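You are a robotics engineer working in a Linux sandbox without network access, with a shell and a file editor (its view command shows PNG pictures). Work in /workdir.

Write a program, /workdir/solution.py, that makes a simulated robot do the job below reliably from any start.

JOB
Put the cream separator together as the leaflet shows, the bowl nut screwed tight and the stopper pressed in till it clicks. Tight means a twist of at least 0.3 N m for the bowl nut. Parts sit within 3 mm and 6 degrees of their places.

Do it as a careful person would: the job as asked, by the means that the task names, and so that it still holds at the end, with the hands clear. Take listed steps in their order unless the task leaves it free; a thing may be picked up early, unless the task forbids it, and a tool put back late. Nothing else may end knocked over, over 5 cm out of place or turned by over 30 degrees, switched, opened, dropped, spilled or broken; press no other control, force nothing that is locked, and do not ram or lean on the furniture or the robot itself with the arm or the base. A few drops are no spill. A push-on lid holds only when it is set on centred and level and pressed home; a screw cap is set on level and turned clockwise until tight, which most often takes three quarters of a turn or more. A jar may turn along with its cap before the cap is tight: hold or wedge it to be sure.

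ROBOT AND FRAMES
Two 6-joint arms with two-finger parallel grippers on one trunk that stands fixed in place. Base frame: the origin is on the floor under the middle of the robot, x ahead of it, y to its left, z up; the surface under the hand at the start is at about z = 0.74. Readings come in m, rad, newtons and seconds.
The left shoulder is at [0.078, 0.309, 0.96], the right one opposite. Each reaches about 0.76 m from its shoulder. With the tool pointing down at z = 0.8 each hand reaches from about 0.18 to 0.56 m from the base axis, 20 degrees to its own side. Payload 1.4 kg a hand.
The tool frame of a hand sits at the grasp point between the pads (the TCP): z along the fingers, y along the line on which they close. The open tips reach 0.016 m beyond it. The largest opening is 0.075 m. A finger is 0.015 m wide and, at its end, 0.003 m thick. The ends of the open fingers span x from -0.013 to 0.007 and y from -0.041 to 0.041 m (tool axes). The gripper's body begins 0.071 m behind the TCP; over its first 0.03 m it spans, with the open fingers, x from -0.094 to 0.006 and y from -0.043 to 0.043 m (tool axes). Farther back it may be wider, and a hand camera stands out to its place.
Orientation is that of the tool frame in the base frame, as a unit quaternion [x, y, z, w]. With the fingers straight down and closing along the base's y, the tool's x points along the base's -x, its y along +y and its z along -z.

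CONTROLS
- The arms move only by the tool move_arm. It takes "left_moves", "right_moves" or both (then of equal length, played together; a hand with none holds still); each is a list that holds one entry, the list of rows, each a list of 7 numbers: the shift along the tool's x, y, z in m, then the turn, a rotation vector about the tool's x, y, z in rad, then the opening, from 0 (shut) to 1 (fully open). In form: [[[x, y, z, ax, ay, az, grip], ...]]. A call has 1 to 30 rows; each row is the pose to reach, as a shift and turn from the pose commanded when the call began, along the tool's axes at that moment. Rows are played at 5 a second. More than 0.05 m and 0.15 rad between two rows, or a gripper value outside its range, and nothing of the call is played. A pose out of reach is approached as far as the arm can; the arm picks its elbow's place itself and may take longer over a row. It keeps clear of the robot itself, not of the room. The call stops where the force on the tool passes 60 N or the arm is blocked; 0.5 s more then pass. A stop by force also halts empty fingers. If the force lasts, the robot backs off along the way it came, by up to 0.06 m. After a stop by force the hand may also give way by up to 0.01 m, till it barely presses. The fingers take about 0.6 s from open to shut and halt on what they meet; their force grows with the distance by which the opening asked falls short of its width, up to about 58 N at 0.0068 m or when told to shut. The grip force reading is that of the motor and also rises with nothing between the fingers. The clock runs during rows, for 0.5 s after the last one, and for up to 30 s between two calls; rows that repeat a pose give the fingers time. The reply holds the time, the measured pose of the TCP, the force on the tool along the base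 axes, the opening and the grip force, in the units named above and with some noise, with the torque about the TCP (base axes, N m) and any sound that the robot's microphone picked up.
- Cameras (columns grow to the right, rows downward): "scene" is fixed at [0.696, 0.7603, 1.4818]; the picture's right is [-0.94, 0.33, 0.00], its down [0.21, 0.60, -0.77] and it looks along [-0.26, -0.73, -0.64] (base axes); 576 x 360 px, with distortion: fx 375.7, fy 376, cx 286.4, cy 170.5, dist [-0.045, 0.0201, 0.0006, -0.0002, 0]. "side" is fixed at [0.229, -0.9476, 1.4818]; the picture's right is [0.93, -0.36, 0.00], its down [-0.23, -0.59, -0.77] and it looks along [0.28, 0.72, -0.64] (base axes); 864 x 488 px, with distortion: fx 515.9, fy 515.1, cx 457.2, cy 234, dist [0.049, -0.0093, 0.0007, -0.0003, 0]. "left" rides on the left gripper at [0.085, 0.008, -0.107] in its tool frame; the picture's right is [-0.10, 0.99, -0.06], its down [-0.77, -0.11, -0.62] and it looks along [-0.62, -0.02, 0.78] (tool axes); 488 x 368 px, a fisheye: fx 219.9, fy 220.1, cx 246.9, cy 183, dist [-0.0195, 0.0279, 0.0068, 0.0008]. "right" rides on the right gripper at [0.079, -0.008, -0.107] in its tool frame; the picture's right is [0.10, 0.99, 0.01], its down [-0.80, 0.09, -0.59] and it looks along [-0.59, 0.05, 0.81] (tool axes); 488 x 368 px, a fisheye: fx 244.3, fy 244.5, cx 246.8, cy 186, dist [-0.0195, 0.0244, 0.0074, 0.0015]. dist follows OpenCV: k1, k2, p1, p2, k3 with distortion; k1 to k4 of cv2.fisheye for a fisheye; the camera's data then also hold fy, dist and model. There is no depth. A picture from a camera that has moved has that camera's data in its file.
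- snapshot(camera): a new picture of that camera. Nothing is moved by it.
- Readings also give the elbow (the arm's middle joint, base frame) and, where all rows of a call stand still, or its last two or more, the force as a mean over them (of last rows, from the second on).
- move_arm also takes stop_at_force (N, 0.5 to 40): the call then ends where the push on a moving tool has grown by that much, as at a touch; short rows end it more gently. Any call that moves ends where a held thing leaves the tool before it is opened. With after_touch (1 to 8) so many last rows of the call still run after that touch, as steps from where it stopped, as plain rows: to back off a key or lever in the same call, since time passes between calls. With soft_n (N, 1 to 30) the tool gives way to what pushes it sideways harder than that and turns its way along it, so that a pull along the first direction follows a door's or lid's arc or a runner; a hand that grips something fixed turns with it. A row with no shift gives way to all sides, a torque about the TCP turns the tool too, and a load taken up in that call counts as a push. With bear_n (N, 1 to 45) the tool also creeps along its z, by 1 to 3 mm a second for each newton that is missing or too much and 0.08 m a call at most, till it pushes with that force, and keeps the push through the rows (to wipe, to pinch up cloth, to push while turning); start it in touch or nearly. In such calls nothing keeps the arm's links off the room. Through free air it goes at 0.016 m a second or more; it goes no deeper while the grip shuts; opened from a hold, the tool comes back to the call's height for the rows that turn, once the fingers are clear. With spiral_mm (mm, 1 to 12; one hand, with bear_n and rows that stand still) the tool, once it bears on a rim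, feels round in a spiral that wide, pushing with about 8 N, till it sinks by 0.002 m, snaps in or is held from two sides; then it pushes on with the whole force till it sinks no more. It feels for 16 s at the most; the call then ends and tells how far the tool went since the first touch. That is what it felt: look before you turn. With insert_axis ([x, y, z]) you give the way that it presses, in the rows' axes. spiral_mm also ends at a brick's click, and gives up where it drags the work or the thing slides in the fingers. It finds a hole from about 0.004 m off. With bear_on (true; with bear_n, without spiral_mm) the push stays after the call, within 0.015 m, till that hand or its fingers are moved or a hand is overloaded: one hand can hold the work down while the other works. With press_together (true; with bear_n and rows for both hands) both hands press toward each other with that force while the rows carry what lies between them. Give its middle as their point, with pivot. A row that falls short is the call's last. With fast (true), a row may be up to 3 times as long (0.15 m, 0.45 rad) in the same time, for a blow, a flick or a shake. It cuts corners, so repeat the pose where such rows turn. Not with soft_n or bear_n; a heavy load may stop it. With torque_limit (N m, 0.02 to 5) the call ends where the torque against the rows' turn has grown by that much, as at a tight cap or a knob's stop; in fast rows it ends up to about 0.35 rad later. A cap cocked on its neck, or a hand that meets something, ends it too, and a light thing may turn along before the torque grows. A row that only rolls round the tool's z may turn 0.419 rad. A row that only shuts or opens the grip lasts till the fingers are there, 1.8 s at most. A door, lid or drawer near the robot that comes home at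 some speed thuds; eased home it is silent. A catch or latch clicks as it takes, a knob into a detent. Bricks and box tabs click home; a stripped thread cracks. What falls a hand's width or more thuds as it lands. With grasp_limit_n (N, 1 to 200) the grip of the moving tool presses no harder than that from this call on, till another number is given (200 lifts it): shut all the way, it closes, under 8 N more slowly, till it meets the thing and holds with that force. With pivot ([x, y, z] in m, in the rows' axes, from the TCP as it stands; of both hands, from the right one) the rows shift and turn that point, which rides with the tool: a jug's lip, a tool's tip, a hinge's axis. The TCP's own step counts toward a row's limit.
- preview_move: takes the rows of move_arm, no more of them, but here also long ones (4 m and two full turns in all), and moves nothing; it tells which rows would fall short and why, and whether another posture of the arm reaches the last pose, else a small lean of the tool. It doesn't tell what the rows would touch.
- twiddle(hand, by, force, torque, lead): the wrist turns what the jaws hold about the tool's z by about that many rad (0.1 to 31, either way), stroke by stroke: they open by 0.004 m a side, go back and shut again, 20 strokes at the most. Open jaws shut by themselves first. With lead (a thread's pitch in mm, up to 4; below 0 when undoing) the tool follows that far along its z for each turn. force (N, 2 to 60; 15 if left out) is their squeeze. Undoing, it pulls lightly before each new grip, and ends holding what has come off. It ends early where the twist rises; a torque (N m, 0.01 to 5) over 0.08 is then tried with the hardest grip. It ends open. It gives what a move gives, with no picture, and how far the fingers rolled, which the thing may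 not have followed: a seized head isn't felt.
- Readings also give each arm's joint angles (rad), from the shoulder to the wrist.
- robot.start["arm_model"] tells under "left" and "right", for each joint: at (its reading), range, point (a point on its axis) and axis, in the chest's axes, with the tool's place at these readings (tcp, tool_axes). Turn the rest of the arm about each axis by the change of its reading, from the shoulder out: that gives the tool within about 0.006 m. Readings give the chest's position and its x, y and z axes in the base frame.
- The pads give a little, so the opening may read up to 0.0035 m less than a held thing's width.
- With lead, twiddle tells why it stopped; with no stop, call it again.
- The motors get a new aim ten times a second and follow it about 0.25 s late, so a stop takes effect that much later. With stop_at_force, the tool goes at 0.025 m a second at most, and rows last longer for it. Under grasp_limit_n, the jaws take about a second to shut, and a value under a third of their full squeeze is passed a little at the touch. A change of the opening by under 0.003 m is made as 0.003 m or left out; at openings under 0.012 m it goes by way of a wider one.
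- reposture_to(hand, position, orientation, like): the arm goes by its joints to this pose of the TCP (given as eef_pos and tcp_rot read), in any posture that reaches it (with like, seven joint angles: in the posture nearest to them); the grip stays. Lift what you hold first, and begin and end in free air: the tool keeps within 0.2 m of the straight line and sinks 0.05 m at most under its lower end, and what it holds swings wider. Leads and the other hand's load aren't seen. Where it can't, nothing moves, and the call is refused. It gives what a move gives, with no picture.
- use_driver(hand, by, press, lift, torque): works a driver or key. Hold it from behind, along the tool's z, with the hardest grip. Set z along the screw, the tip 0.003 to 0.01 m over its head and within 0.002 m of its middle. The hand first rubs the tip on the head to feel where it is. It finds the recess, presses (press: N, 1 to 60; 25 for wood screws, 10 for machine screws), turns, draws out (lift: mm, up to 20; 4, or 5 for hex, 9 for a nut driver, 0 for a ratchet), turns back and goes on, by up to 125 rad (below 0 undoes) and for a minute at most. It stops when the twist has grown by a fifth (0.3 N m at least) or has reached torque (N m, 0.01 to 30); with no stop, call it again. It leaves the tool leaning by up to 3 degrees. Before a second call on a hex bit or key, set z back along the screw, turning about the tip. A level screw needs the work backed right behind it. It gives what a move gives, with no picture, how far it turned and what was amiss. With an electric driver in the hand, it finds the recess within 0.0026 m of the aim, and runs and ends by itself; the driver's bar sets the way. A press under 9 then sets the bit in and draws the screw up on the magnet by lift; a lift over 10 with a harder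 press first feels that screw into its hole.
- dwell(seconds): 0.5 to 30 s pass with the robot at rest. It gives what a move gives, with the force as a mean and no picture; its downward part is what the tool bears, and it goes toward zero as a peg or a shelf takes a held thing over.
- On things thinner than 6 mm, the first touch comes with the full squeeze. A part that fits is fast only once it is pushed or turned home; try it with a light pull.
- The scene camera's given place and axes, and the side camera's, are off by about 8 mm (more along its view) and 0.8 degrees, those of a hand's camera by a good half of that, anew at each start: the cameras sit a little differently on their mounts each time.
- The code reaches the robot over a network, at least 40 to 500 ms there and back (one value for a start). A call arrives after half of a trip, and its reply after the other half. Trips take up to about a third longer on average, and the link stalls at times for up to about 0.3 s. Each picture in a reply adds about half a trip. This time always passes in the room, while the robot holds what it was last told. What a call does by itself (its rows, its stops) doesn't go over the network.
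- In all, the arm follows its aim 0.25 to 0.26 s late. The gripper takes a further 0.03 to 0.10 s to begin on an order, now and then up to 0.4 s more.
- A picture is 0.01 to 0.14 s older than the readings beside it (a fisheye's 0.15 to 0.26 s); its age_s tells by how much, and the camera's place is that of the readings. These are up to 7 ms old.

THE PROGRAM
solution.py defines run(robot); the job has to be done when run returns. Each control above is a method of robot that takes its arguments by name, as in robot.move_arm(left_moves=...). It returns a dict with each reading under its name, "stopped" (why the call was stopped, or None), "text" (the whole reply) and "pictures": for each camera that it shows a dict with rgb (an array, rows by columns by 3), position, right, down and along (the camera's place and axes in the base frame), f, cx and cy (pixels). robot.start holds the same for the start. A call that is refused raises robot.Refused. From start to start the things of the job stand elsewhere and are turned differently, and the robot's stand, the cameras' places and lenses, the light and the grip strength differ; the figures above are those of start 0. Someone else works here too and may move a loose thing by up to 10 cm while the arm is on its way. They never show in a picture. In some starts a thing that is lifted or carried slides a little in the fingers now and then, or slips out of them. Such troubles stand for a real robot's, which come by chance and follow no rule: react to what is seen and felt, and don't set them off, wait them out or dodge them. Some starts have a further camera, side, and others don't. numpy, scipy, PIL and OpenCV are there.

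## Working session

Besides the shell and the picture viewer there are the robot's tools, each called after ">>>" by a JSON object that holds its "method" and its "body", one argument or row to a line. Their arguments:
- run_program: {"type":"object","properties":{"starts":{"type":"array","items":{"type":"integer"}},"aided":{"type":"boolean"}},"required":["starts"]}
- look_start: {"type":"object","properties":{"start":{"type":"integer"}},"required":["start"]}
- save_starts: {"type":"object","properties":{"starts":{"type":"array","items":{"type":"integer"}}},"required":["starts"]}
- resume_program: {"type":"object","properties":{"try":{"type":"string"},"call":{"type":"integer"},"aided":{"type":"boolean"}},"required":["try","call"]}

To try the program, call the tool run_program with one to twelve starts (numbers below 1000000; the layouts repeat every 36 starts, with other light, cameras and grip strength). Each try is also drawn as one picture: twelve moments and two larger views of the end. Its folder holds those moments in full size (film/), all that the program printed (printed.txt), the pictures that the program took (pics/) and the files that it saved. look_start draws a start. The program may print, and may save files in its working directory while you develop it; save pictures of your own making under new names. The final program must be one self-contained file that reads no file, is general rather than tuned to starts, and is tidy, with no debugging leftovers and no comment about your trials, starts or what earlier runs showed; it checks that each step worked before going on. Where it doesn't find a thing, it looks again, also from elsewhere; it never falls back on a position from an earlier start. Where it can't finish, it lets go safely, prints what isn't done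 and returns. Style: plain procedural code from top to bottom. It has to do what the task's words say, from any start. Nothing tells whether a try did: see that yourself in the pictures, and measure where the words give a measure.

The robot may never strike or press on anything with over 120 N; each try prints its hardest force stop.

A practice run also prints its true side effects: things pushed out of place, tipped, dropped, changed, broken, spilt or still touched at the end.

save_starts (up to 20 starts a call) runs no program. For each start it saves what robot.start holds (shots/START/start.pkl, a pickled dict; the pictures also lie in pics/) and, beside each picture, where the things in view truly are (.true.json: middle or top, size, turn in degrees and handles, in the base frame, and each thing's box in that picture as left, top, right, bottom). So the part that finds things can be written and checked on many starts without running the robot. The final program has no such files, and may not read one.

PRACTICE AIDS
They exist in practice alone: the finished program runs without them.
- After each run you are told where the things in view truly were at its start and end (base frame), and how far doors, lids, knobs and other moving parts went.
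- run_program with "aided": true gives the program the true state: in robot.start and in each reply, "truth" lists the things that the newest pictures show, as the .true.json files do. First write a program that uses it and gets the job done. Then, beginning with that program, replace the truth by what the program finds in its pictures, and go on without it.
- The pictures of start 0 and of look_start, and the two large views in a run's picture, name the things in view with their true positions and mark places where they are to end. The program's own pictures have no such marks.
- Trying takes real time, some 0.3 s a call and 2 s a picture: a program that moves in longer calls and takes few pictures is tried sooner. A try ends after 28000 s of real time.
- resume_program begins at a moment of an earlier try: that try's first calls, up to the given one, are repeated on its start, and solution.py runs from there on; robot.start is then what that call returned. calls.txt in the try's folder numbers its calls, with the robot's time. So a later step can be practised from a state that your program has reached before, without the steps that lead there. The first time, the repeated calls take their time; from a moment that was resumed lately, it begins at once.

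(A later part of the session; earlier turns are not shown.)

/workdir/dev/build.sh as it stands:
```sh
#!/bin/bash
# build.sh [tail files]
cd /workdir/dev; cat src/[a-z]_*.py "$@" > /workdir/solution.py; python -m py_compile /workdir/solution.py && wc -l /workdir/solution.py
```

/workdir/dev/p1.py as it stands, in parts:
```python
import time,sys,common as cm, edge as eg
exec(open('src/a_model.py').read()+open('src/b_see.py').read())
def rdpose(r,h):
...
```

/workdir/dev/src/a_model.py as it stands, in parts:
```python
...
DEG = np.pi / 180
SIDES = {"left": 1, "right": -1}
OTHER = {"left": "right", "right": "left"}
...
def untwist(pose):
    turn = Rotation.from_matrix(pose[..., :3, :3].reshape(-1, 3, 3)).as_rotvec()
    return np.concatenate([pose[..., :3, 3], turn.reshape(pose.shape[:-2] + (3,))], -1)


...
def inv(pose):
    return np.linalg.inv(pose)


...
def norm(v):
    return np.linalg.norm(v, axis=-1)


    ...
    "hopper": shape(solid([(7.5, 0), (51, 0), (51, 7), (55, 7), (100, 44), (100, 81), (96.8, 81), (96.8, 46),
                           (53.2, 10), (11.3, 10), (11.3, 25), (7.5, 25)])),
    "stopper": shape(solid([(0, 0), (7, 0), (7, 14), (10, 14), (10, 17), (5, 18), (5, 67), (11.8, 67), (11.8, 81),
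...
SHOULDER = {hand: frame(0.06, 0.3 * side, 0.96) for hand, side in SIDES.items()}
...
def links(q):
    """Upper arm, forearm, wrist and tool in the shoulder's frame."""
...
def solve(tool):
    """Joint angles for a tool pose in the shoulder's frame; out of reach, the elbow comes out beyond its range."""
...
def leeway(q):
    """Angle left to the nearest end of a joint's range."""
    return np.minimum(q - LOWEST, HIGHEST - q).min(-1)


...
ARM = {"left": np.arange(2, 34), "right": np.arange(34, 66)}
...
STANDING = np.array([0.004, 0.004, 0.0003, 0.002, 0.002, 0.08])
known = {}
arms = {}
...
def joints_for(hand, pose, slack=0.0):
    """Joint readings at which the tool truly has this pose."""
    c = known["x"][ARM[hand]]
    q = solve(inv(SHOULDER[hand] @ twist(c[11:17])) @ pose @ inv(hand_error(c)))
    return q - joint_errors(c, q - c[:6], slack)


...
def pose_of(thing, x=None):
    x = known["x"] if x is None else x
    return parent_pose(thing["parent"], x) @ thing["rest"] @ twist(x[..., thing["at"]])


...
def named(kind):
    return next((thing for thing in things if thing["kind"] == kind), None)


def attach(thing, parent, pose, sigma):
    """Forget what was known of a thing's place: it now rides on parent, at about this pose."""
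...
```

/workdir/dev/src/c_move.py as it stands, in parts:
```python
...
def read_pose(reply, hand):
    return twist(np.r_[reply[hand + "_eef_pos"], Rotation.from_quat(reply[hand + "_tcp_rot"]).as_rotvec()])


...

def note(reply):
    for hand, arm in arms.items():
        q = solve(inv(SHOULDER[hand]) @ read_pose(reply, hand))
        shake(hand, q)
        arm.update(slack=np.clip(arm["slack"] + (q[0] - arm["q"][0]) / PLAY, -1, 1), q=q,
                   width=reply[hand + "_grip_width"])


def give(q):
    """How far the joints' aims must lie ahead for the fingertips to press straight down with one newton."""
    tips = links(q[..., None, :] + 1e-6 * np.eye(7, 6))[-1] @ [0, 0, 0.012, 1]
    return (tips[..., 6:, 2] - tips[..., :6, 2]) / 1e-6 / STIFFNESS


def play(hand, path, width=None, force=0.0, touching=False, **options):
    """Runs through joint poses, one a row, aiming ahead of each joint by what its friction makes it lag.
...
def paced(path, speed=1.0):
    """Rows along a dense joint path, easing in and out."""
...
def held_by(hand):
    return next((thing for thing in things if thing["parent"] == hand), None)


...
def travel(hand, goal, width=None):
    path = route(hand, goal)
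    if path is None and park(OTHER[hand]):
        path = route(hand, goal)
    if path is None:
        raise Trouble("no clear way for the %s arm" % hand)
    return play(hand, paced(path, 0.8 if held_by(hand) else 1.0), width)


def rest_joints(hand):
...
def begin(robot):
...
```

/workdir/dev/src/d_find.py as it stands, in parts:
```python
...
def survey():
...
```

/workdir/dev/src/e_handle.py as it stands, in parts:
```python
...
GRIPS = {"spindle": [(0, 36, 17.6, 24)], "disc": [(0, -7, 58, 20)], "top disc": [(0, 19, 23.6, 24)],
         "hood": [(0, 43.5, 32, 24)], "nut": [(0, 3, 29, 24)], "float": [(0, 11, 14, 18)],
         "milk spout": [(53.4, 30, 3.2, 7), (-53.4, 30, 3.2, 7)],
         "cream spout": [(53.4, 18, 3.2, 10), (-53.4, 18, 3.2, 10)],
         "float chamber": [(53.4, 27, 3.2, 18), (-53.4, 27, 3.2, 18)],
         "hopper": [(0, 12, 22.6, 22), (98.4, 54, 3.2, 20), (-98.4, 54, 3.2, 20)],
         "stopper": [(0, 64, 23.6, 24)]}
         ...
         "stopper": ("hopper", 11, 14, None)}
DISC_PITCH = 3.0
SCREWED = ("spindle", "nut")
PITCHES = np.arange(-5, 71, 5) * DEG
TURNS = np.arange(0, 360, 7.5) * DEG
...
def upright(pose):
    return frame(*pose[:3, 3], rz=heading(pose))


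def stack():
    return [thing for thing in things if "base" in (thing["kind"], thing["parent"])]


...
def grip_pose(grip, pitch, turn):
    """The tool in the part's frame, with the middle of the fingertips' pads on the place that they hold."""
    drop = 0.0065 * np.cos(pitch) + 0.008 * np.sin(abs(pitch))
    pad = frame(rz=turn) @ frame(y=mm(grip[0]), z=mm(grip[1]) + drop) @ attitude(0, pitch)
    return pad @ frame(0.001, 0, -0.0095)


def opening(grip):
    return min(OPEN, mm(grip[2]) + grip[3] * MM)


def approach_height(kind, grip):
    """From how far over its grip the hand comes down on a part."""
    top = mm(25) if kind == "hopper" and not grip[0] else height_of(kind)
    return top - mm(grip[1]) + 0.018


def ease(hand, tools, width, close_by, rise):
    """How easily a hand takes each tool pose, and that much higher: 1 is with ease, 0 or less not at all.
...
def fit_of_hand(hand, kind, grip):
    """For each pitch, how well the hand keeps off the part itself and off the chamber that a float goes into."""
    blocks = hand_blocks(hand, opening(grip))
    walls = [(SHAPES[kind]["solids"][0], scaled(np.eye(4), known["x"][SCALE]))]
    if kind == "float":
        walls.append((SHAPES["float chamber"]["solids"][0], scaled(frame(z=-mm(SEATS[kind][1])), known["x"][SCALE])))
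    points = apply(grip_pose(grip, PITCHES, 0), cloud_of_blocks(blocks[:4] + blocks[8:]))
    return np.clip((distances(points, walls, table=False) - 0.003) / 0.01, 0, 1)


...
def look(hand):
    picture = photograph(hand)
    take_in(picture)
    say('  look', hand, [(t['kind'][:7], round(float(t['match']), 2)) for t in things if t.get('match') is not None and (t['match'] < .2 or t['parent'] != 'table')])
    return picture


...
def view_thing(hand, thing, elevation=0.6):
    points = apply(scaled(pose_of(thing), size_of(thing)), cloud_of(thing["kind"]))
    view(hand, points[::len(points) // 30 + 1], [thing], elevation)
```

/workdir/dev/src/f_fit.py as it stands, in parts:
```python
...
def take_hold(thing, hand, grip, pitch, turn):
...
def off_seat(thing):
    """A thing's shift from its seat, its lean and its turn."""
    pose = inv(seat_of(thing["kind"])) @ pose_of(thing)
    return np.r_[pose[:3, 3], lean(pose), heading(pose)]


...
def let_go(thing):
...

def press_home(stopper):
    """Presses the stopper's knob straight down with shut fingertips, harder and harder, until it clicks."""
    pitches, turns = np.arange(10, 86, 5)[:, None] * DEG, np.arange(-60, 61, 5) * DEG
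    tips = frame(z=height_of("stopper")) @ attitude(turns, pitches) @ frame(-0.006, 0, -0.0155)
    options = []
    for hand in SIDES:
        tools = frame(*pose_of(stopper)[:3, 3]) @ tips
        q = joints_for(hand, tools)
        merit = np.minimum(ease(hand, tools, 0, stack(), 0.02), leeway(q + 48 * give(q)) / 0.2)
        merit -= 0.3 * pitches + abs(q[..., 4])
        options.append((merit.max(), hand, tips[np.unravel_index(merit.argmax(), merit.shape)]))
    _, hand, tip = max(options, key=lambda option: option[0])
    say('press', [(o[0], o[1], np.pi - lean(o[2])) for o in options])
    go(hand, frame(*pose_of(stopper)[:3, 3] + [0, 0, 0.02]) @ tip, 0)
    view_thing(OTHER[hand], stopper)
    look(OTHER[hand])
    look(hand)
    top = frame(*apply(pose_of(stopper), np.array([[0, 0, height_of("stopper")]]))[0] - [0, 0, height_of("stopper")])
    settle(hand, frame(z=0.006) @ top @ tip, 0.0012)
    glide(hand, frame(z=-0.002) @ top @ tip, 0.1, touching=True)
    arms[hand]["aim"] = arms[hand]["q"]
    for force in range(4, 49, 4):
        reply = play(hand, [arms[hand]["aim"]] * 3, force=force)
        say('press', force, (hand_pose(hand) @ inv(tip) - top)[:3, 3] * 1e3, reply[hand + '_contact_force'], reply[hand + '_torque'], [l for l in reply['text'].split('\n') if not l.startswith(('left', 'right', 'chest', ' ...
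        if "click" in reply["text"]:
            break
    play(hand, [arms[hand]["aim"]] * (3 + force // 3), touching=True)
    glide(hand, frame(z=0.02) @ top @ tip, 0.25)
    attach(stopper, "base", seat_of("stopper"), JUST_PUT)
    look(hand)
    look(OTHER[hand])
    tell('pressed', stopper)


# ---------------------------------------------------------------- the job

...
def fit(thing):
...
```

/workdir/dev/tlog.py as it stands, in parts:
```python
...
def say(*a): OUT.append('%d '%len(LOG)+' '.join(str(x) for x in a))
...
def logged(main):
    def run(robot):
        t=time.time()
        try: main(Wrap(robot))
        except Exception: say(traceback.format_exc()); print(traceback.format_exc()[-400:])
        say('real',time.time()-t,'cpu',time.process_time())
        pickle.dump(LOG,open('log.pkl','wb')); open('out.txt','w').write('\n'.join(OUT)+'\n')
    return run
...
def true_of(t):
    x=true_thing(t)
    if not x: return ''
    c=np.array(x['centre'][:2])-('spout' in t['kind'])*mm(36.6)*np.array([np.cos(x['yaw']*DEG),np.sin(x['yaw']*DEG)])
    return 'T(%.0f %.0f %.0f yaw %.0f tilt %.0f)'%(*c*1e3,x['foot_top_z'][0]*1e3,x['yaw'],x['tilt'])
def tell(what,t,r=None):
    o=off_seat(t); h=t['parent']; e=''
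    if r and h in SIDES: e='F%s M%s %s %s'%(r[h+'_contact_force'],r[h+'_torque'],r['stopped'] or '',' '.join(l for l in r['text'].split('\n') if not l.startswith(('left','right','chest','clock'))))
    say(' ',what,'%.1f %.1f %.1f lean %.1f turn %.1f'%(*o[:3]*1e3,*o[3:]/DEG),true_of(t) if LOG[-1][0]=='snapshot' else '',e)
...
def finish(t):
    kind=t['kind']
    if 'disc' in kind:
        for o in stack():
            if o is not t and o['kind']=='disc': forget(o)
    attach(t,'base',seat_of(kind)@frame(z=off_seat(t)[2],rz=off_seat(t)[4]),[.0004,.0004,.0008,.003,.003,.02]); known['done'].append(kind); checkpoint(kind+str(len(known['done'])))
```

```bash
cd /workdir/dev; python - <<'E'
import re
p='src/f_fit.py'; s=open(p).read()
a=s.index('def press_home'); b=s.index('# ---------------------------------------------------------------- the job')
s=s[:a]+'''def press_home(stopper):
    """Grips the stopper's knob and presses it straight down, harder and harder, until it clicks."""
    grip, options = GRIPS["stopper"][0], []
    tools = upright(pose_of(stopper)) @ grip_pose(grip, PITCHES[:, None], TURNS)
    for hand in SIDES:
        q = joints_for(hand, tools)
        merit = ease(hand, tools, opening(grip), stack(), approach_height("stopper", grip))
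        merit = np.minimum(np.minimum(merit, leeway(q + 46 * give(q)) / 0.2), 0.5)
        merit -= abs(q[..., 4]) + 0.3 * abs(PITCHES[:, None] - 35 * DEG)
        p, t = np.unravel_index(merit.argmax(), merit.shape)
        options.append((merit[p, t], hand, PITCHES[p], TURNS[t]))
    _, hand, pitch, turn = max(options)
    say('press', options)
    take_hold(stopper, hand, grip, pitch, turn)
    view_thing(OTHER[hand], stopper, 0.8)
    look(OTHER[hand])
    arms[hand]["aim"] = arms[hand]["q"]
    for force in range(4, 49, 4):
        reply = play(hand, [arms[hand]["aim"]] * 3, force=force)
        tell('press %d w %.4f' % (force, arms[hand]["width"]), stopper, reply)
        known["robot"].snapshot(camera=OTHER[hand]); say(true_of(stopper), true_of(named("hopper")))
        if "click" in reply["text"] or off_seat(stopper)[2] < -0.035:
            break
    play(hand, [arms[hand]["aim"]] * (3 + force // 3), touching=True)
    tell('relaxed', stopper)
    let_go(stopper)


'''+s[b:]
open(p,'w').write(s)
p='src/e_handle.py'; s=open(p).read()
s=s.replace('(0, 12, 22.6, 22)','(0, 12, 24.4, 22)')
a=s.index('SEATS = '); b=s.index('DISC_PITCH =')
s=s[:a]+'''SEATS = {"spindle": ("base", 98.3, 9, None), "disc": ("spindle", 6.4, 46, None),
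         "top disc": ("spindle", 5.6, 47, None), "hood": ("spindle", 4.8, 21, None),
         "nut": ("spindle", 58, 10, None), "milk spout": ("base", 98, 7, 110 * DEG),
         "cream spout": ("milk spout", 36.2, 7, -110 * DEG), "float chamber": ("cream spout", 23.8, 7, None),
         "float": ("float chamber", 19, 4, None), "hopper": ("float chamber", 40, 7, None),
         "stopper": ("hopper", 9.5, 15, None)}
'''+s[b:]
open(p,'w').write(s)
p='src/a_model.py'; s=open(p).read()
s=s.replace('(11.3, 10), (11.3, 25), (7.5, 25)','(12, 10), (12, 24), (7.5, 24)')
open(p,'w').write(s)
p='src/c_move.py'; s=open(p).read()
s=s.replace('''    return play(hand, paced(path, 0.8 if held_by(hand) else 1.0), width)
''','''    play(hand, paced(path, 0.8 if held_by(hand) else 1.0), width)
    doubt_place(hand, 0.0015)
''').replace('''def note(reply):''','''def doubt_place(hand, sigma):
    known["P"][ARM[hand][11:14], ARM[hand][11:14]] += sigma ** 2


def note(reply):''')
open(p,'w').write(s)
p='src/f_fit.py'; s=open(p).read()
s=s.replace('''opening(grip))
    look(hand)
    say('pick\'''','''opening(grip))
    doubt_place(hand, 0.003)
    look(hand)
    say('pick\'''')
open(p,'w').write(s)
E
cat > x12.py <<'E'
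def main(robot):
    begin(robot); survey()
    if abs(known['x'][0]-1.05)<.02:
        h=named('hopper'); attach(h,'base',pose_of(h),STANDING); o=[]
    else: o=['milk spout','cream spout','float chamber','hopper']
    for kind in o+['stopper']:
        t=named(kind)
        fit(t)
        if 'spout' in kind and abs(off_seat(t)[4])>.05: fit(t)
        finish(t)
run=logged(main)
E
./build.sh tlog.py x12.py
```

```text
1500 /workdir/solution.py
```

>>> {"method": "run_program", "body": {
  "starts": [3,4,0,5],
  "aided": true
}}

```text
start 3: the program ran to its end; ended at 143 s after 85 calls; force stops 0; side effects: sep tap is still touched; picture: runs/017_start3/film.png
truly, at the start (base frame, m): bowl spindle middle [0.357, -0.136, 0.783], turned 57.0 degrees; cone disc middle [0.302, 0.41, 0.784], turned -96.0 degrees; cone disc middle [0.293, 0.327, 0.784], turned -96.0 degrees; cone disc middle [0.285, 0.244, 0.784], turned -96.0 degrees; cone disc middle [0.276, 0.16, 0.784], turned -96.0 degrees; cone disc middle [0.39, 0.401, 0.784], turned -96.0 degrees; cone disc middle [0.381, 0.318, 0.784], turned -96.0 degrees; brass top disc middle [0.372, 0.234, 0.79], turned -96.0 degrees; bowl hood middle [0.385, -0.218, 0.775], turned 140.0 degrees; white milk spout middle [0.237, -0.363, 0.773], turned -70.0 degrees; yellow cream spout middle [0.559, 0.357, 0.763], turned 38.0 degrees; float chamber middle [0.537, 0.12, 0.772], turned 63.0 degrees; blue float middle [0.554, 0.004, 0.76], turned -130.0 degrees; milk hopper middle [0.563, -0.259, 0.79], turned -175.0 degrees; bowl nut middle [0.234, -0.158, 0.754], turned 88.0 degrees; black stopper middle [0.363, 0.151, 0.816], turned -96.0 degrees
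truly, at the end (base frame, m): bowl spindle middle [0.357, -0.136, 0.783], turned 57.0 degrees; cone disc middle [0.302, 0.41, 0.784], turned -96.0 degrees; cone disc middle [0.293, 0.327, 0.784], turned -96.0 degrees; cone disc middle [0.285, 0.244, 0.784], turned -96.0 degrees; cone disc middle [0.276, 0.16, 0.784], turned -96.0 degrees; cone disc middle [0.39, 0.401, 0.784], turned -96.0 degrees; cone disc middle [0.381, 0.318, 0.784], turned -96.0 degrees; brass top disc middle [0.372, 0.234, 0.79], turned -96.0 degrees; bowl hood middle [0.385, -0.218, 0.775], turned 140.0 degrees; white milk spout middle [0.237, -0.363, 0.773], turned -70.0 degrees; yellow cream spout middle [0.559, 0.357, 0.763], turned 38.0 degrees; float chamber middle [0.537, 0.12, 0.772], turned 63.0 degrees; blue float middle [0.554, 0.004, 0.76], turned -130.0 degrees; milk hopper middle [0.571, -0.258, 0.791], turned -176.0 degrees; bowl nut middle [0.234, -0.158, 0.754], turned 88.0 degrees; black stopper middle [0.57, -0.258, 0.801], turned -147.0 degrees
_home(thing)
    ~~~~~~~~~~^^^^^^^
  File "solution.py", line 1400, in press_home
    reply = play(hand, [arms[hand]["aim"]] * 3, force=force)
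  File "solution.py", line 606, in play
    raise Trouble("the %s arm was stopped: %s" % (hand, reply["stopped"]))
<run_path>.Trouble: the right arm was stopped: stopped in row 4 (right hand): the arm was blocked; the commanded pose is now the measured one

start 4: the program ran to its end; ended at 215 s after 110 calls; force stops 0; side effects: none; picture: runs/017_start4/film.png
truly, at the start (base frame, m): bowl spindle middle [0.335, -0.114, 0.776], turned 152.0 degrees; cone disc middle [0.357, 0.402, 0.777], turned -92.0 degrees; cone disc middle [0.355, 0.325, 0.777], turned -92.0 degrees; cone disc middle [0.353, 0.248, 0.777], turned -92.0 degrees; cone disc middle [0.35, 0.171, 0.777], turned -92.0 degrees; cone disc middle [0.438, 0.4, 0.777], turned -92.0 degrees; cone disc middle [0.436, 0.323, 0.777], turned -92.0 degrees; brass top disc middle [0.433, 0.246, 0.783], turned -92.0 degrees; bowl hood middle [0.615, -0.039, 0.769], turned -93.0 degrees; white milk spout middle [0.397, -0.428, 0.767], turned -111.0 degrees; yellow cream spout middle [0.57, 0.374, 0.758], turned -50.0 degrees; float chamber middle [0.611, 0.149, 0.766], turned -23.0 degrees; blue float middle [0.33, -0.039, 0.755], turned 115.0 degrees; milk hopper middle [0.666, -0.26, 0.782], turned 126.0 degrees; bowl nut middle [0.326, 0.081, 0.749], turned -17.0 degrees; black stopper middle [0.431, 0.169, 0.806], turned -92.0 degrees
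truly, at the end (base frame, m): bowl spindle middle [0.335, -0.114, 0.776], turned 152.0 degrees; cone disc middle [0.357, 0.402, 0.777], turned -92.0 degrees; cone disc middle [0.355, 0.325, 0.777], turned -92.0 degrees; cone disc middle [0.353, 0.248, 0.777], turned -92.0 degrees; cone disc middle [0.35, 0.171, 0.777], turned -92.0 degrees; cone disc middle [0.438, 0.4, 0.777], turned -92.0 degrees; cone disc middle [0.436, 0.323, 0.777], turned -92.0 degrees; brass top disc middle [0.433, 0.246, 0.783], turned -92.0 degrees; bowl hood middle [0.615, -0.039, 0.769], turned -93.0 degrees; white milk spout middle [0.492, 0.039, 0.861], turned 115.0 degrees; yellow cream spout middle [0.494, -0.024, 0.887], turned -111.0 degrees; float chamber middle [0.507, 0.008, 0.918], turned -23.0 degrees; blue float middle [0.33, -0.039, 0.755], turned 115.0 degrees; milk hopper middle [0.661, -0.259, 0.782], turned 126.0 degrees; bowl nut middle [0.326, 0.081, 0.749], turned -17.0 degrees; black stopper middle [0.431, 0.169, 0.806], turned -92.0 degrees
t(inv(here) @ pose)), speed, **options)
  File "solution.py", line 646, in sweep
    return play(hand, paced(path, speed), **options)
  File "solution.py", line 606, in play
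    raise Trouble("the %s arm was stopped: %s" % (hand, reply["stopped"]))
<run_path>.Trouble: the right arm was stopped: stopped in row 7 (right hand): the held thing left the tool; the commanded pose is now the measured one

start 0: the program ran to its end; ended at 138 s after 78 calls; force stops 0; side effects: sep tap is still touched; picture: runs/017_start0/film.png
truly, at the start (base frame, m): bowl spindle middle [0.589, -0.185, 0.776], turned 28.0 degrees; cone disc middle [0.422, 0.363, 0.776], turned -93.0 degrees; cone disc middle [0.418, 0.28, 0.776], turned -93.0 degrees; cone disc middle [0.413, 0.197, 0.776], turned -93.0 degrees; cone disc middle [0.409, 0.113, 0.776], turned -93.0 degrees; cone disc middle [0.509, 0.358, 0.776], turned -93.0 degrees; cone disc middle [0.505, 0.275, 0.776], turned -93.0 degrees; brass top disc middle [0.5, 0.192, 0.783], turned -93.0 degrees; bowl hood middle [0.387, -0.158, 0.768], turned 151.0 degrees; white milk spout middle [0.383, -0.506, 0.765], turned -102.0 degrees; yellow cream spout middle [0.676, 0.283, 0.756], turned 155.0 degrees; float chamber middle [0.656, 0.104, 0.764], turned -96.0 degrees; blue float middle [0.38, -0.253, 0.753], turned 158.0 degrees; milk hopper middle [0.622, -0.436, 0.782], turned 134.0 degrees; bowl nut middle [0.357, -0.359, 0.747], turned 138.0 degrees; black stopper middle [0.496, 0.109, 0.808], turned -93.0 degrees
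truly, at the end (base frame, m): bowl spindle middle [0.589, -0.185, 0.776], turned 28.0 degrees; cone disc middle [0.422, 0.363, 0.776], turned -93.0 degrees; cone disc middle [0.418, 0.28, 0.776], turned -93.0 degrees; cone disc middle [0.413, 0.197, 0.776], turned -93.0 degrees; cone disc middle [0.409, 0.113, 0.776], turned -93.0 degrees; cone disc middle [0.509, 0.358, 0.776], turned -93.0 degrees; cone disc middle [0.505, 0.275, 0.776], turned -93.0 degrees; brass top disc middle [0.5, 0.192, 0.783], turned -93.0 degrees; bowl hood middle [0.387, -0.158, 0.768], turned 151.0 degrees; white milk spout middle [0.383, -0.506, 0.765], turned -102.0 degrees; yellow cream spout middle [0.676, 0.283, 0.756], turned 155.0 degrees; float chamber middle [0.656, 0.104, 0.764], turned -96.0 degrees; blue float middle [0.38, -0.253, 0.753], turned 158.0 degrees; milk hopper middle [0.624, -0.436, 0.783], turned 134.0 degrees; bowl nut middle [0.357, -0.359, 0.747], turned 138.0 degrees; black stopper middle [0.624, -0.436, 0.792], turned -151.0 degrees
_home(thing)
    ~~~~~~~~~~^^^^^^^
  File "solution.py", line 1400, in press_home
    reply = play(hand, [arms[hand]["aim"]] * 3, force=force)
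  File "solution.py", line 606, in play
    raise Trouble("the %s arm was stopped: %s" % (hand, reply["stopped"]))
<run_path>.Trouble: the right arm was stopped: stopped in row 4 (right hand): the arm was blocked; the commanded pose is now the measured one

start 5: the program ran to its end; ended at 397 s after 197 calls; force stops 0; side effects: sep tap is still touched; picture: runs/017_start5/film.png
truly, at the start (base frame, m): bowl spindle middle [0.264, -0.123, 0.775], turned 80.0 degrees; cone disc middle [0.303, 0.192, 0.775], turned -94.0 degrees; cone disc middle [0.297, 0.112, 0.775], turned -94.0 degrees; cone disc middle [0.292, 0.033, 0.775], turned -94.0 degrees; cone disc middle [0.287, -0.047, 0.775], turned -94.0 degrees; cone disc middle [0.387, 0.186, 0.775], turned -94.0 degrees; cone disc middle [0.381, 0.107, 0.775], turned -94.0 degrees; brass top disc middle [0.376, 0.027, 0.782], turned -94.0 degrees; bowl hood middle [0.544, -0.319, 0.767], turned 61.0 degrees; white milk spout middle [0.555, 0.167, 0.765], turned -66.0 degrees; yellow cream spout middle [0.258, -0.549, 0.756], turned 128.0 degrees; float chamber middle [0.569, -0.05, 0.764], turned 17.0 degrees; blue float middle [0.612, -0.234, 0.753], turned -104.0 degrees; milk hopper middle [0.465, -0.568, 0.781], turned 147.0 degrees; bowl nut middle [0.245, -0.296, 0.747], turned 149.0 degrees; black stopper middle [0.37, -0.053, 0.806], turned -94.0 degrees
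truly, at the end (base frame, m): bowl spindle middle [0.264, -0.123, 0.775], turned 80.0 degrees; cone disc middle [0.303, 0.192, 0.775], turned -94.0 degrees; cone disc middle [0.297, 0.112, 0.775], turned -94.0 degrees; cone disc middle [0.292, 0.033, 0.775], turned -94.0 degrees; cone disc middle [0.287, -0.047, 0.775], turned -94.0 degrees; cone disc middle [0.387, 0.186, 0.775], turned -94.0 degrees; cone disc middle [0.381, 0.107, 0.775], turned -94.0 degrees; brass top disc middle [0.376, 0.027, 0.782], turned -94.0 degrees; bowl hood middle [0.544, -0.319, 0.767], turned 61.0 degrees; white milk spout middle [0.429, -0.177, 0.863], turned 106.0 degrees; yellow cream spout middle [0.425, -0.245, 0.89], turned -114.0 degrees; float chamber middle [0.442, -0.211, 0.922], turned 41.0 degrees; blue float middle [0.612, -0.234, 0.753], turned -104.0 degrees; milk hopper middle [0.443, -0.211, 0.98], turned -165.0 degrees; bowl nut middle [0.245, -0.296, 0.747], turned 149.0 degrees; black stopper middle [0.442, -0.211, 0.989], turned -113.0 degrees
_home(thing)
    ~~~~~~~~~~^^^^^^^
  File "solution.py", line 1400, in press_home
    reply = play(hand, [arms[hand]["aim"]] * 3, force=force)
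  File "solution.py", line 606, in play
    raise Trouble("the %s arm was stopped: %s" % (hand, reply["stopped"]))
<run_path>.Trouble: the right arm was stopped: stopped in row 4 (right hand): the arm was blocked; the commanded pose is now the measured one
```

```bash
cd /workdir/runs; for s in 3 4 0 5; do echo == $s; grep -v "  look\|^  File\|^    " 017_start$s/out.txt | tail -26 | cut -c1-200; done
```

```text
== 3
61   released 0.7 0.2 0.6 lean 0.7 turn -45.0 T(563 -259 757 yaw -147 tilt 0) 
61 press [(np.float64(-0.9213439947273241), 'left', np.float64(1.2217304763960306), np.float64(0.0)), (np.float64(0.457547799446642), 'right', np.float64(0.6108652381980153), np.float64(0.916297857297
63 pick stopper right 0.5176125594528984 [ 1.7 -0.1 -1.2 -1.6  2.9 -0.9]
65  down 0.4284712188060999 [-3.3  0.2 -3.   1.6 -7.3  6.4]
66  settled [ 1.9  0.3  0.7 -1.3  0.9 -7.4]
67  shut 0.0239 0.02488664154406626
70   press 4 w 0.0239 -0.8 0.8 -1.2 lean 0.4 turn -45.1  F[1.3, 0.2, 3.7] M[0.06, 0.06, 0.0]  
71 T(563 -258 757 yaw -147 tilt 1) T(563 -259 747 yaw -175 tilt 0)
72   press 8 w 0.0239 -1.9 1.5 -2.7 lean 0.6 turn -45.0  F[-0.4, 0.1, 8.2] M[0.03, -0.02, -0.02]  
73 T(563 -258 757 yaw -147 tilt 1) T(563 -259 747 yaw -175 tilt 0)
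74   press 12 w 0.0239 -4.3 1.3 -4.6 lean 1.0 turn -44.8  F[0.7, 0.3, 10.0] M[0.06, -0.09, -0.01]  
75 T(563 -258 757 yaw -147 tilt 1) T(563 -259 747 yaw -175 tilt 0)
76   press 16 w 0.0239 -5.4 1.2 -6.4 lean 1.3 turn -45.1  F[1.0, -0.2, 15.8] M[0.05, -0.02, 0.03]  
77 T(563 -258 757 yaw -147 tilt 1) T(563 -259 747 yaw -175 tilt 0)
78   press 20 w 0.0239 -8.8 0.3 -8.9 lean 2.0 turn -44.9  F[-0.4, 0.0, 17.7] M[0.08, -0.23, -0.05]  
79 T(562 -258 756 yaw -147 tilt 1) T(563 -259 747 yaw -175 tilt 0)
80   press 24 w 0.0239 -9.9 -0.0 -10.9 lean 2.2 turn -45.0  F[1.6, 0.2, 22.1] M[0.01, -0.18, 0.03]  
81 T(562 -258 756 yaw -147 tilt 1) T(563 -259 747 yaw -175 tilt 0)
82   press 28 w 0.0239 -12.8 -1.2 -16.5 lean 3.0 turn -44.7  F[3.0, -0.6, 22.8] M[0.01, -0.33, 0.03]  
83 T(562 -258 756 yaw -147 tilt 1) T(563 -259 747 yaw -175 tilt 0)
84   press 32 w 0.0239 -13.8 -0.9 -18.1 lean 3.2 turn -44.9  F[2.9, 0.6, 27.1] M[-0.01, -0.37, 0.03]  
85 T(562 -258 756 yaw -147 tilt 1) T(563 -259 747 yaw -175 tilt 0)
86 Traceback (most recent call last):
<run_path>.Trouble: the right arm was stopped: stopped in row 4 (right hand): the arm was blocked; the commanded pose is now the measured one

86 real 178.04110169410706 cpu 39.210296115
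== 4
74   other 0.0 -0.7 11.0 lean 0.5 turn -0.3 T(505 8 882 yaw -112 tilt 1) 
75   entry 0.9 0.7 10.4 lean 0.3 turn -0.5  
76   lowered 0.5 1.0 1.4 lean 0.9 turn 0.4  F[6.4, -4.8, 2.5] M[0.0, 0.07, -0.02]  
81   released -0.9 -1.7 0.3 lean 0.7 turn 1.1 T(506 8 872 yaw -111 tilt 0) 
81 CHECKPOINT cream spout2 call 80
81 choose float chamber [(0.15, 'l', 53.4, 25, 0), (0.0, 'r', 53.4, 30, 52)]
83 pick float chamber left 0.5105274081851744 [ 3.6 -2.6 -2.4 -0.  -5.9  5.4]
86  down 0.496194262653746 [  1.   -0.1  -2.3  -4.    0.8 -20.4]
87  settled [ 0.3  0.5  0.4 -1.6  5.1 -1.2]
88  shut 0.0023 0.0031013572673900583
90  lifted 0.48543762330849594 [  1.4  -0.9   1.3 -18.8   4.4  14. ] 0.0023 T(607 150 767 yaw -22 tilt 2)
92   above 4.0 1.0 26.5 lean 0.2 turn -0.4 T(511 9 920 yaw -24 tilt 0) 
96   other 0.0 -0.3 15.3 lean 0.2 turn -0.0 T(507 9 909 yaw -24 tilt 0) 
97   entry -0.7 -0.1 10.1 lean 0.3 turn 0.0  
98   lowered 1.2 -0.4 1.1 lean 0.4 turn 0.1  F[2.8, -2.7, 2.5] M[0.03, 0.07, 0.04]  
103   released -0.1 -0.7 0.6 lean 0.2 turn 0.4 T(507 8 896 yaw -23 tilt 0) 
103 CHECKPOINT float chamber3 call 102
103 choose hopper [(0.0, 'l', 0, 30, -30), (0.19, 'r', 0, 35, 30)]
105 pick hopper right 0.462424151091568 [-3.2  0.1  0.4 18.9  3.8 20. ]
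107  down 0.6463840311135983 [ 0.3 -1.7  1.   5.7  6.5  2. ]
109  settled [ 1.   0.3  0.7 -4.1  1.3 -1.4]
110  shut 0.0222 0.023653303467431698
111 Traceback (most recent call last):
<run_path>.Trouble: the right arm was stopped: stopped in row 7 (right hand): the held thing left the tool; the commanded pose is now the measured one

111 real 220.80061650276184 cpu 41.683440938
== 0
55   released -0.7 -0.1 1.8 lean 0.7 turn -53.2 T(622 -436 750 yaw -151 tilt 0) 
55 press [(np.float64(-1.2036511899936215), 'left', np.float64(0.6108652381980153), np.float64(0.0)), (np.float64(0.46657577175372694), 'right', np.float64(0.6108652381980153), np.float64(0.6544984694
57 pick stopper right 0.491271857360076 [ -6.8   1.   -6.2  -4.5 -18.2   1.1]
60  down 0.3978400248758534 [-0.7 -0.9 -0.1  1.3  4.6  4.5]
60  settled [-0.7 -0.9 -0.1  1.3  4.6  4.5]
61  shut 0.0238 0.024554792297340096
63   press 4 w 0.0238 -2.3 -1.6 -0.7 lean 0.4 turn -53.2  F[-4.6, 1.3, 3.1] M[-0.07, -0.1, 0.01]  
64 T(621 -436 750 yaw -151 tilt 1) T(622 -436 740 yaw 134 tilt 0)
65   press 8 w 0.0238 -2.9 -2.3 -1.9 lean 0.6 turn -53.1  F[2.5, -1.2, 8.6] M[-0.01, 0.02, 0.0]  
66 T(621 -436 749 yaw -151 tilt 1) T(622 -436 740 yaw 134 tilt 0)
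67   press 12 w 0.0238 -4.8 -1.9 -3.7 lean 0.7 turn -53.2  F[-0.2, 1.0, 9.8] M[-0.1, -0.11, -0.02]  
68 T(621 -436 749 yaw -151 tilt 1) T(622 -436 740 yaw 134 tilt 0)
69   press 16 w 0.0238 -6.3 -1.3 -5.1 lean 1.0 turn -53.3  F[0.1, 0.8, 13.4] M[-0.09, -0.18, -0.05]  
70 T(621 -436 749 yaw -151 tilt 1) T(622 -436 740 yaw 134 tilt 0)
71   press 20 w 0.0238 -8.7 -1.1 -7.4 lean 1.4 turn -53.3  F[0.1, -0.1, 19.1] M[-0.06, -0.09, 0.01]  
72 T(621 -436 749 yaw -151 tilt 1) T(622 -436 740 yaw 134 tilt 0)
73   press 24 w 0.0238 -10.3 -0.5 -9.3 lean 1.6 turn -53.4  F[0.7, 0.0, 22.2] M[-0.06, -0.19, -0.01]  
74 T(621 -436 749 yaw -151 tilt 1) T(622 -436 740 yaw 134 tilt 0)
75   press 28 w 0.0238 -13.1 0.4 -15.7 lean 2.3 turn -53.4  F[1.3, 1.0, 25.7] M[-0.11, -0.34, -0.01]  
76 T(621 -436 749 yaw -151 tilt 1) T(622 -436 740 yaw 134 tilt 0)
77   press 32 w 0.0238 -14.1 -1.3 -17.7 lean 2.4 turn -53.4  F[3.5, -0.8, 26.8] M[-0.15, -0.15, -0.04]  heard: snap
78 T(621 -436 749 yaw -151 tilt 0) T(621 -436 740 yaw 134 tilt 0)
79 Traceback (most recent call last):
<run_path>.Trouble: the right arm was stopped: stopped in row 4 (right hand): the arm was blocked; the commanded pose is now the measured one

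79 real 168.88695311546326 cpu 38.05932786
== 5
175 pick stopper right 0.4632983807167316 [ 0.2  0.9 -1.  -0.9  3.1 -1.3]
177  down 0.3536286562353146 [-1.   0.3 -0.4 -0.2  3.3 -3.7]
177  settled [-1.   0.3 -0.4 -0.2  3.3 -3.7]
178  shut 0.0229 0.02364292753920354
180   press 4 w 0.0229 -1.1 1.3 -0.4 lean 1.0 turn -22.3  F[-1.4, -0.6, 3.1] M[0.0, -0.02, 0.01]  
181 T(438 -212 948 yaw -113 tilt 1) T(439 -212 939 yaw -165 tilt 0)
182   press 8 w 0.0229 -1.9 1.7 -1.3 lean 1.0 turn -22.1  F[2.1, 0.1, 9.0] M[0.0, -0.03, 0.0]  
183 T(438 -212 948 yaw -113 tilt 1) T(439 -212 939 yaw -165 tilt 0)
184   press 12 w 0.0229 -3.6 1.2 -2.5 lean 1.1 turn -22.2  F[-0.2, 1.4, 10.6] M[0.06, -0.1, -0.09]  
185 T(438 -212 948 yaw -113 tilt 1) T(439 -212 939 yaw -165 tilt 0)
186   press 16 w 0.0229 -4.6 0.8 -3.5 lean 1.2 turn -22.3  F[-0.1, -0.4, 13.8] M[0.11, -0.15, 0.02]  
187 T(438 -211 948 yaw -113 tilt 1) T(439 -212 939 yaw -165 tilt 0)
188   press 20 w 0.0229 -6.0 0.6 -5.2 lean 1.3 turn -22.4  F[-0.7, -1.3, 17.9] M[0.07, -0.16, 0.01]  
189 T(438 -212 948 yaw -113 tilt 0) T(439 -212 939 yaw -165 tilt 0)
190   press 24 w 0.0229 -7.9 0.1 -10.6 lean 2.0 turn -22.3  F[0.9, 1.7, 20.8] M[0.07, -0.27, 0.01]  
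191 T(438 -211 948 yaw -113 tilt 0) T(439 -212 939 yaw -165 tilt 0)
192   press 28 w 0.0229 -8.4 -0.2 -11.2 lean 2.1 turn -22.4  F[-0.3, 0.1, 23.2] M[0.09, -0.37, 0.0]  
193 T(438 -212 948 yaw -113 tilt 1) T(439 -212 939 yaw -165 tilt 0)
194   press 32 w 0.0229 -9.3 -0.4 -12.2 lean 2.2 turn -22.3  F[1.9, 1.6, 28.8] M[0.13, -0.41, -0.01]  
195 T(438 -212 948 yaw -113 tilt 1) T(439 -212 939 yaw -165 tilt 0)
196   press 36 w 0.0229 -9.9 0.1 -13.8 lean 2.6 turn -22.2  F[3.6, 1.0, 29.8] M[0.08, -0.28, -0.05]  heard: snap
197 T(438 -212 947 yaw -113 tilt 0) T(439 -212 939 yaw -165 tilt 0)
198 Traceback (most recent call last):
<run_path>.Trouble: the right arm was stopped: stopped in row 4 (right hand): the arm was blocked; the commanded pose is now the measured one

198 real 401.0927379131317 cpu 51.917450528
```

```bash
cd /workdir/dev; cat > r4.py <<'E'
exec(open('rp.py').read())
np.set_printoptions(precision=3)
for run,st,h,rng in [(17,3,'right',range(82,86)),(17,0,'right',range(75,79)),(17,5,'right',range(194,198)),(16,3,'right',range(357,361))]:
    L=cm.log(run,st)
    for i in rng:
        e=L[i]
        if e[0]!='move_arm': continue
        a=e[3][1][h]; F=a['force']+4; c=a['aim']+F*give(a['aim']); q=solve(inv(SHOULDER[h])@read_pose(e[2],h))
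        d=untwist(inv(links(a['q'])[-1])@links(c)[-1])
        print(run,st,i,F,c-a['q'],'dist %.3f ang %.3f'%(norm(d[:3]),norm(d[3:])),'cmd',(SHOULDER[h]@links(c)[-1])[:3,3],e[2][h+'_contact_force'],e[2]['clock'],(e[2]['stopped'] or '')[:50])
E
python r4.py; cat x10.py; cat ../runs/01[345]_start4/out.txt | cut -c1-140 | tail -60
```

```text
17 3 83 32 [-0.     0.167  0.134  0.364  0.006 -0.   ] dist 0.200 ang 0.664 cmd [ 0.38  -0.271  0.727] [2.9, 0.6, 27.1] 141.5 
17 3 85 36 [-0.001  0.189  0.148  0.415  0.006  0.003] dist 0.222 ang 0.751 cmd [ 0.355 -0.273  0.721] [-3.2, -0.7, 2.4] 143.4 stopped in row 4 (right hand): the arm was blocked
17 0 76 32 [ 0.001  0.2    0.135  0.315  0.017 -0.002] dist 0.210 ang 0.650 cmd [ 0.445 -0.395  0.687] [3.5, -0.8, 26.8] 136.2 
17 0 78 36 [-0.004  0.23   0.141  0.368  0.028 -0.006] dist 0.233 ang 0.739 cmd [ 0.422 -0.389  0.678] [-9.4, 2.4, 1.2] 138.4 stopped in row 4 (right hand): the arm was blocked
17 5 195 36 [-0.002  0.154  0.143  0.386  0.004  0.004] dist 0.156 ang 0.684 cmd [ 0.305 -0.242  0.93 ] [3.6, 1.0, 29.8] 394.4 
17 5 197 40 [-0.002  0.168  0.163  0.428  0.002  0.004] dist 0.171 ang 0.759 cmd [ 0.289 -0.246  0.926] [0.6, 0.5, 2.4] 397.1 stopped in row 4 (right hand): the arm was blocked
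16 3 357 28 [ 0.002  0.156  0.139  0.49   0.007 -0.002] dist 0.204 ang 0.784 cmd [ 0.299 -0.096  0.913] [0.5, 1.1, 18.7] 667.2 
16 3 358 32 [ 0.003  0.12   0.102  0.298  0.012 -0.009] dist 0.129 ang 0.520 cmd [ 0.279 -0.114  0.903] [1.0, 0.1, 22.4] 668.6 
16 3 359 36 [ 0.002  0.136  0.126  0.367  0.002 -0.005] dist 0.152 ang 0.629 cmd [ 0.258 -0.131  0.896] [0.9, 0.5, 26.8] 669.9 
16 3 360 40 [-0.002  0.156  0.15   0.439  0.003 -0.004] dist 0.175 ang 0.745 cmd [ 0.238 -0.149  0.893] [-0.6, 0.6, 2.6] 671.8 stopped in row 4 (right hand): the arm was blocked
def jac(q):
    T=links(np.vstack([q,q+1e-6*np.eye(6)]))[-1]@frame(z=.016)
    return np.c_[(T[1:,:3,3]-T[0,:3,3]),Rotation.from_matrix(T[1:,:3,:3]@T[0,:3,:3].T).as_rotvec()].T/1e-6
def main(robot):
    begin(robot); h='right'; K=np.array([80,80,80,30,20,20.])
    def rep(n,r):
        q=arms[h]['q']; F=np.array(r.get(h+'_mean force',r[h+'_contact_force'])); d=arms[h]['aim']-q
        say(n,(hand_pose(h)[:3,3]-P0)*1e3,F,r[h+'_torque'],'d',d*1e3,'K',-(jac(q)[:3].T@F)/(d+1e-9),r['stopped'],[l for l in r['text'].split('\n') if not l.startswith(('left','right','chest','clock'))])
    for yaw,pitch in((0,.8),(.9,.7)):
        T=frame(.49,-.22,.80)@attitude(yaw,pitch); play(h,paced(between(arms[h]['aim'],joints_for(h,frame(z=.1)@T))),0); glide(h,T); glide(h,frame(z=-.055)@T,.1,touching=True); P0=hand_pose(h)[:3,3]; q0=arms[h]['q']
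        for F in (4,8,14,20,28,36,44,20,0):
            r=play(h,np.linspace(arms[h]['aim'],q0+jac(q0)[2]*-F/K,6)[1:],hold=3,touching=True,grasp_limit_n=200); rep(F,r)
            if r['stopped'] or r[h+'_contact_force'][2]>48: break
        play(h,paced(between(arms[h]['aim'],q0))); glide(h,T); glide(h,T); glide(h,frame(z=-.055)@T,.1,touching=True); P0=hand_pose(h)[:3,3]
        ax=(read_pose(r,h)[:3,:3].T@[0,0,-1]).tolist()
        for F in (15,40):
            r=robot.move_arm(right_moves=[[[0,0,0,0,0,0,0]]*30],bear_n=F,insert_axis=ax); note(r); rep('bear',r)
        r=robot.dwell(seconds=1); note(r); rep('after',r)
        for i in range(3): r=glide(h,T,grasp_limit_n=200); rep('up',r)
run=logged(main)
58 [-0.  -0.1  0.8] [-0.1  0.1  0.9] [-0.1  0.1  0.9] [-0.1  0.1  0.9] [-1.2, 2.0, -0.7]
62 [-0.5 -0.2 -0.7] [-0.6 -0.2 -0.7] [-0.6 -0.2 -0.7] [-0.6 -0.2 -0.7] [-0.6, 1.4, -1.3]
80 
85 [-0.2 -0.9 -0.6] [-0.2 -0.9 -0.6] [-0.2 -0.9 -0.6] [-0.2 -0.9 -0.6] [0.0, 1.7, -1.1]
89 [ 1.3 -0.  -1.1] [ 1.3 -0.  -1.1] [ 1.3 -0.  -1.1] [ 1.3 -0.  -1.1] [1.3, 0.6, -0.8]
93 [-0.5 -2.   3.5] [-0.5 -1.9  3.3] [-0.5 -1.9  3.3] [-0.5 -1.9  3.3] [-0.7, 0.5, 0.7]
97 [-0.8  1.3 -4.3] [-0.8  1.3 -4.4] [-0.8  1.3 -4.4] [-0.8  1.3 -4.4] [0.2, -1.4, -0.1]
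101 [ 0.2 -0.1 -0.5] [ 0.2 -0.1 -0.5] [ 0.2 -0.1 -0.5] [ 0.2 -0.1 -0.5] [1.1, -1.6, 0.3]
119 
124 [-0.6 -1.2  0.4] [-0.6 -1.2  0.4] [-0.6 -1.2  0.4] [-0.6 -1.2  0.4] [-0.8, 2.4, -0.4]
128 [ 0.6 -0.2 -0.9] [ 0.6 -0.2 -0.9] [ 0.6 -0.2 -0.9] [ 0.6 -0.2 -0.9] [0.8, 0.0, 0.2]
132 [-1.1  0.5 -0.5] [-1.1  0.5 -0.5] [-1.1  0.5 -0.5] [-1.1  0.5 -0.5] [-0.6, 2.8, -0.2]
136 [ 0.4  0.4 -0.7] [ 0.4  0.4 -0.7] [ 0.4  0.4 -0.7] [ 0.4  0.4 -0.7] [-0.1, 2.3, 0.5]
140 [ 1.3  1.6 -5.1] [ 1.3  1.6 -5.1] [ 1.3  1.6 -5.1] [ 1.3  1.6 -5.1] [0.5, -1.2, -0.2]
158 
158 real 95.3508665561676 cpu 1.154287704
14 zero1 [422.3 -11.  949.6] [0.0, 0.0, 0.0]
26 zero4 [422.3 -11.  949.6] [0.0, 0.0, 0.0]
38 tiny [422.  -11.2 949.5] [0.1, 0.11, 0.05]
50 fast [420.1 -13.4 948. ] [0.61, 0.24, 1.1]
62 fast hold [419.5 -13.8 948.5] [0.41, 0.4, 1.47]
74 slow [419.3 -13.8 948.1] [0.39, 0.34, 0.79]
86 dither [418.9 -13.8 947.1] [0.31, 0.24, 0.91]
99 zero1 [ 333.3 -726.7  975.9] [0.0, 0.0, 0.0]
111 zero4 [ 333.3 -726.7  975.9] [0.0, 0.0, 0.0]
123 tiny [ 333.2 -726.7  976. ] [0.0, 0.05, 0.0]
135 fast [ 333.3 -727.4  975.2] [0.49, 0.68, 1.91]
147 fast hold [ 332.7 -727.8  975.2] [0.71, 0.39, 1.82]
159 slow [ 333.  -727.8  975.1] [0.46, 0.55, 1.42]
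171 dither [ 332.6 -728.3  975. ] [0.31, 0.24, 0.54]
171 real 136.15390849113464 cpu 0.719564609
5 4 [-0.7  0.3  0. ] [-1.1 -0.3  3.8] [0.04, -0.1, 0.0] d [-1.9 21.1  1.4 43.2  7.1  5.7] K [-22.2  66.2 397.    8.3  12.9  -2.2] None []
6 8 [-1.5  0.1 -0.9] [-4.9 -0.5 11.6] [-0.01, -0.12, -0.03] d [-0.5 39.5  5.  84.   9.1 -0.2] K [359.8  98.2 206.1   9.5  18.3 119.3] None [
7 14 [-2.4 -0.9 -1.8] [-7.7 -0.9 17.1] [0.08, -0.12, 0.01] d [ -2.4  67.9  12.5 141.   20.8   2.1] K [ 89.6  82.3 103.4   8.   13.5 -20.1] N
8 20 [-4.3 -1.3 -3.9] [-10.8  -1.4  24. ] [0.05, -0.2, -0.05] d [ -5.2  95.2  25.8 182.3  31.8  -2. ] K [43.3 81.8 66.1  8.6 14.2 37.7] None
9 28 [-7.4 -2.5 -9.1] [-11.1  -1.1  30.1] [0.0, -0.25, -0.02] d [ -5.2 122.9  38.9 253.3  41.6  -1.2] K [70.4 82.4 76.8  9.8 12.4 53.3] None
10 36 [ -9.1  -2.9 -10.8] [-14.   -1.8  37.9] [0.06, -0.38, -0.02] d [ -7.6 155.3  41.7 350.8  53.8  -3.9] K [38.5 81.6 85.9  9.5 13.8 26. ]
11 44 [-12.1  -3.8 -13.3] [-17.   -1.9  45.2] [-0.01, -0.45, 0.0] d [-10.7 187.8  47.4 435.4  69.5  -4.2] K [45.1 79.2 82.9  9.3 12.6 27.8] 
12 20 [-4.1 -1.3 -4. ] [-12.1  -1.   23.2] [0.06, -0.23, -0.02] d [-10.   91.7  22.1 196.3  46.6  -2.3] K [53.4 78.1 43.5  6.3  8.  28.6] No
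13 0 [0.7 1.8 0.6] [-1.7  0.1 -0.2] [-0.01, -0.07, -0.06] d [-2.6 -2.  -6.3 20.9  6.6  0.6] K [ 75.9 214.1 116.8 -17.1 -10.4   9.6] None []
18 bear [ 0.1 -0.7 -0.7] [-13.1  -1.8  18.3] [0.07, 0.07, 0.01] d [ -0.5  33.  -13.2 -12.5   6.6  -1.2] K [535.3 149.9  53.5  -0.3  45.5  68
19 bear [-1.8 -0.9 -6.6] [-31.2  -3.1  41.1] [0.13, 0.03, 0.0] d [-12.5  11.6 -25.   27.   35.3  -6.4] K [ 90.3 909.5 102.6  -8.1  19.1  29.
20 after [-1.8 -0.9 -6.6] [-32.4  -3.2  42.3] [0.13, 0.06, -0.01] d [-12.5  11.6 -25.   27.   35.3  -6.4] K [ 94.1 932.  110.1 -10.3  19.6  
21 up [ 0.2  2.1 14.4] [-0.7 -0.5 -0.8] [-0.04, -0.07, -0.05] d [0. 0. 0. 0. 0. 0.] K [ 1.6e+08 -5.0e+08 -5.7e+08 -2.9e+08  5.9e+07 -2.2e+07
22 up [ 0.5  0.  44.8] [-0.9  0.  -0.6] [-0.01, -0.01, -0.04] d [0. 0. 0. 0. 0. 0.] K [-7.1e+07 -4.1e+08 -5.4e+08 -2.7e+08 -3.2e+07 -1.8e+04
23 up [ 2.1  0.4 46.2] [ 0.4 -0.3 -0.9] [-0.03, 0.01, 0.04] d [0. 0. 0. 0. 0. 0.] K [ 1.6e+08 -3.3e+08 -1.5e+08 -6.7e+07  5.0e+07 -1.3e+07] 
27 4 [-0.5  0.1  0.2] [-0.3  0.1  4.6] [-0.26, 0.19, -0.02] d [ -0.6  22.4  12.4   9.4 -10.2  -0.1] K [  83.6   83.3   85.3   37.9   26.6 -1
28 8 [-0.8  0.  -0.4] [-0.1 -1.1 12.3] [-0.53, 0.41, 0.06] d [ -1.4  43.   22.9  24.9 -18.4   1. ] K [-336.9  119.2  134.1   43.4   26.6  -2
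29 14 [-1.5 -0.3 -1.2] [-2.9 -0.6 17.8] [-0.63, 0.35, -0.03] d [  0.1  74.3  38.5  46.2 -34.1  -2.8] K [290.3  91.9  85.3  20.2  28.7 -30.1]
30 20 [-2.2 -0.9 -2.2] [-2.5 -0.9 25.4] [-1.09, 0.73, 0.05] d [ -1.6 106.   51.4  72.5 -46.2  -1.8] K [-100.6   95.   104.6   23.9   28.4  -
31 28 [-7.8 -1.2 -8.4] [-3.5 -0.9 32.7] [-1.17, 0.63, 0.17] d [  0.3 137.7  69.   96.1 -69.2  -4.8] K [281.9  92.2  94.6  21.1  25.4 -22.3] 
32 36 [ -9.6  -2.2 -10. ] [-5.9 -0.9 41.6] [-1.51, 0.8, 0.14] d [ -1.1 179.9  87.4 124.1 -85.6  -6.7] K [ 99.2  87.5  86.9  17.8  26.8 -28.1
33 44 [-10.9  -2.9 -11. ] [-7.7 -1.  50.5] [-1.91, 1.05, 0.2] d [  -1.6  223.6  102.8  159.8 -104.5   -8.2] K [151.9  84.5  86.8  16.2  26.8
38 bear [ 0.2  0.7 -0.5] [-8.9 -2.4 17.1] [-0.82, 0.53, 0.12] d [ -0.5  27.8   3.2 -29.2  -1.3  -5.1] K [-511.3  188.6  176.6   17.6  682.7 
39 bear [-1.8  1.3 -6.1] [-18.1  -6.2  38.7] [-1.84, 1.34, 0.39] d [  7.6   2.2  31.  -62.7 -19.4  10.5] K [ 143.  5577.7   58.4   16.6   99
40 after [-1.8  1.3 -6.1] [-17.9  -6.9  41. ] [-1.8, 1.32, 0.37] d [  7.6   2.2  31.  -62.7 -19.4  10.5] K [ 183.5 6033.4   78.4   13.1   99
41 up [ 1.2 -1.1  0.9] [0.7 0.7 3. ] [-0.26, 0.27, -0.05] d [0. 0. 0. 0. 0. 0.] K [-2.5e+08  1.4e+09  1.1e+09  4.4e+08 -2.6e+08 -3.8e+06] No
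42 up [-1.7  0.5 41.2] [ 1.   0.3 -0.9] [0.02, -0.02, -0.01] d [0. 0. 0. 0. 0. 0.] K [-4.1e+07 -2.0e+08  1.5e+08  1.5e+08  3.9e+07 -2.6e+07]
43 up [-0.8  0.4 44.7] [-0.2  0.2 -1.4] [0.01, -0.01, 0.01] d [0. 0. 0. 0. 0. 0.] K [-1.0e+08 -6.2e+08 -4.7e+08 -1.7e+08  3.3e+07  1.3e+07] 
43 real 76.53131055831909 cpu 0.744181089
```

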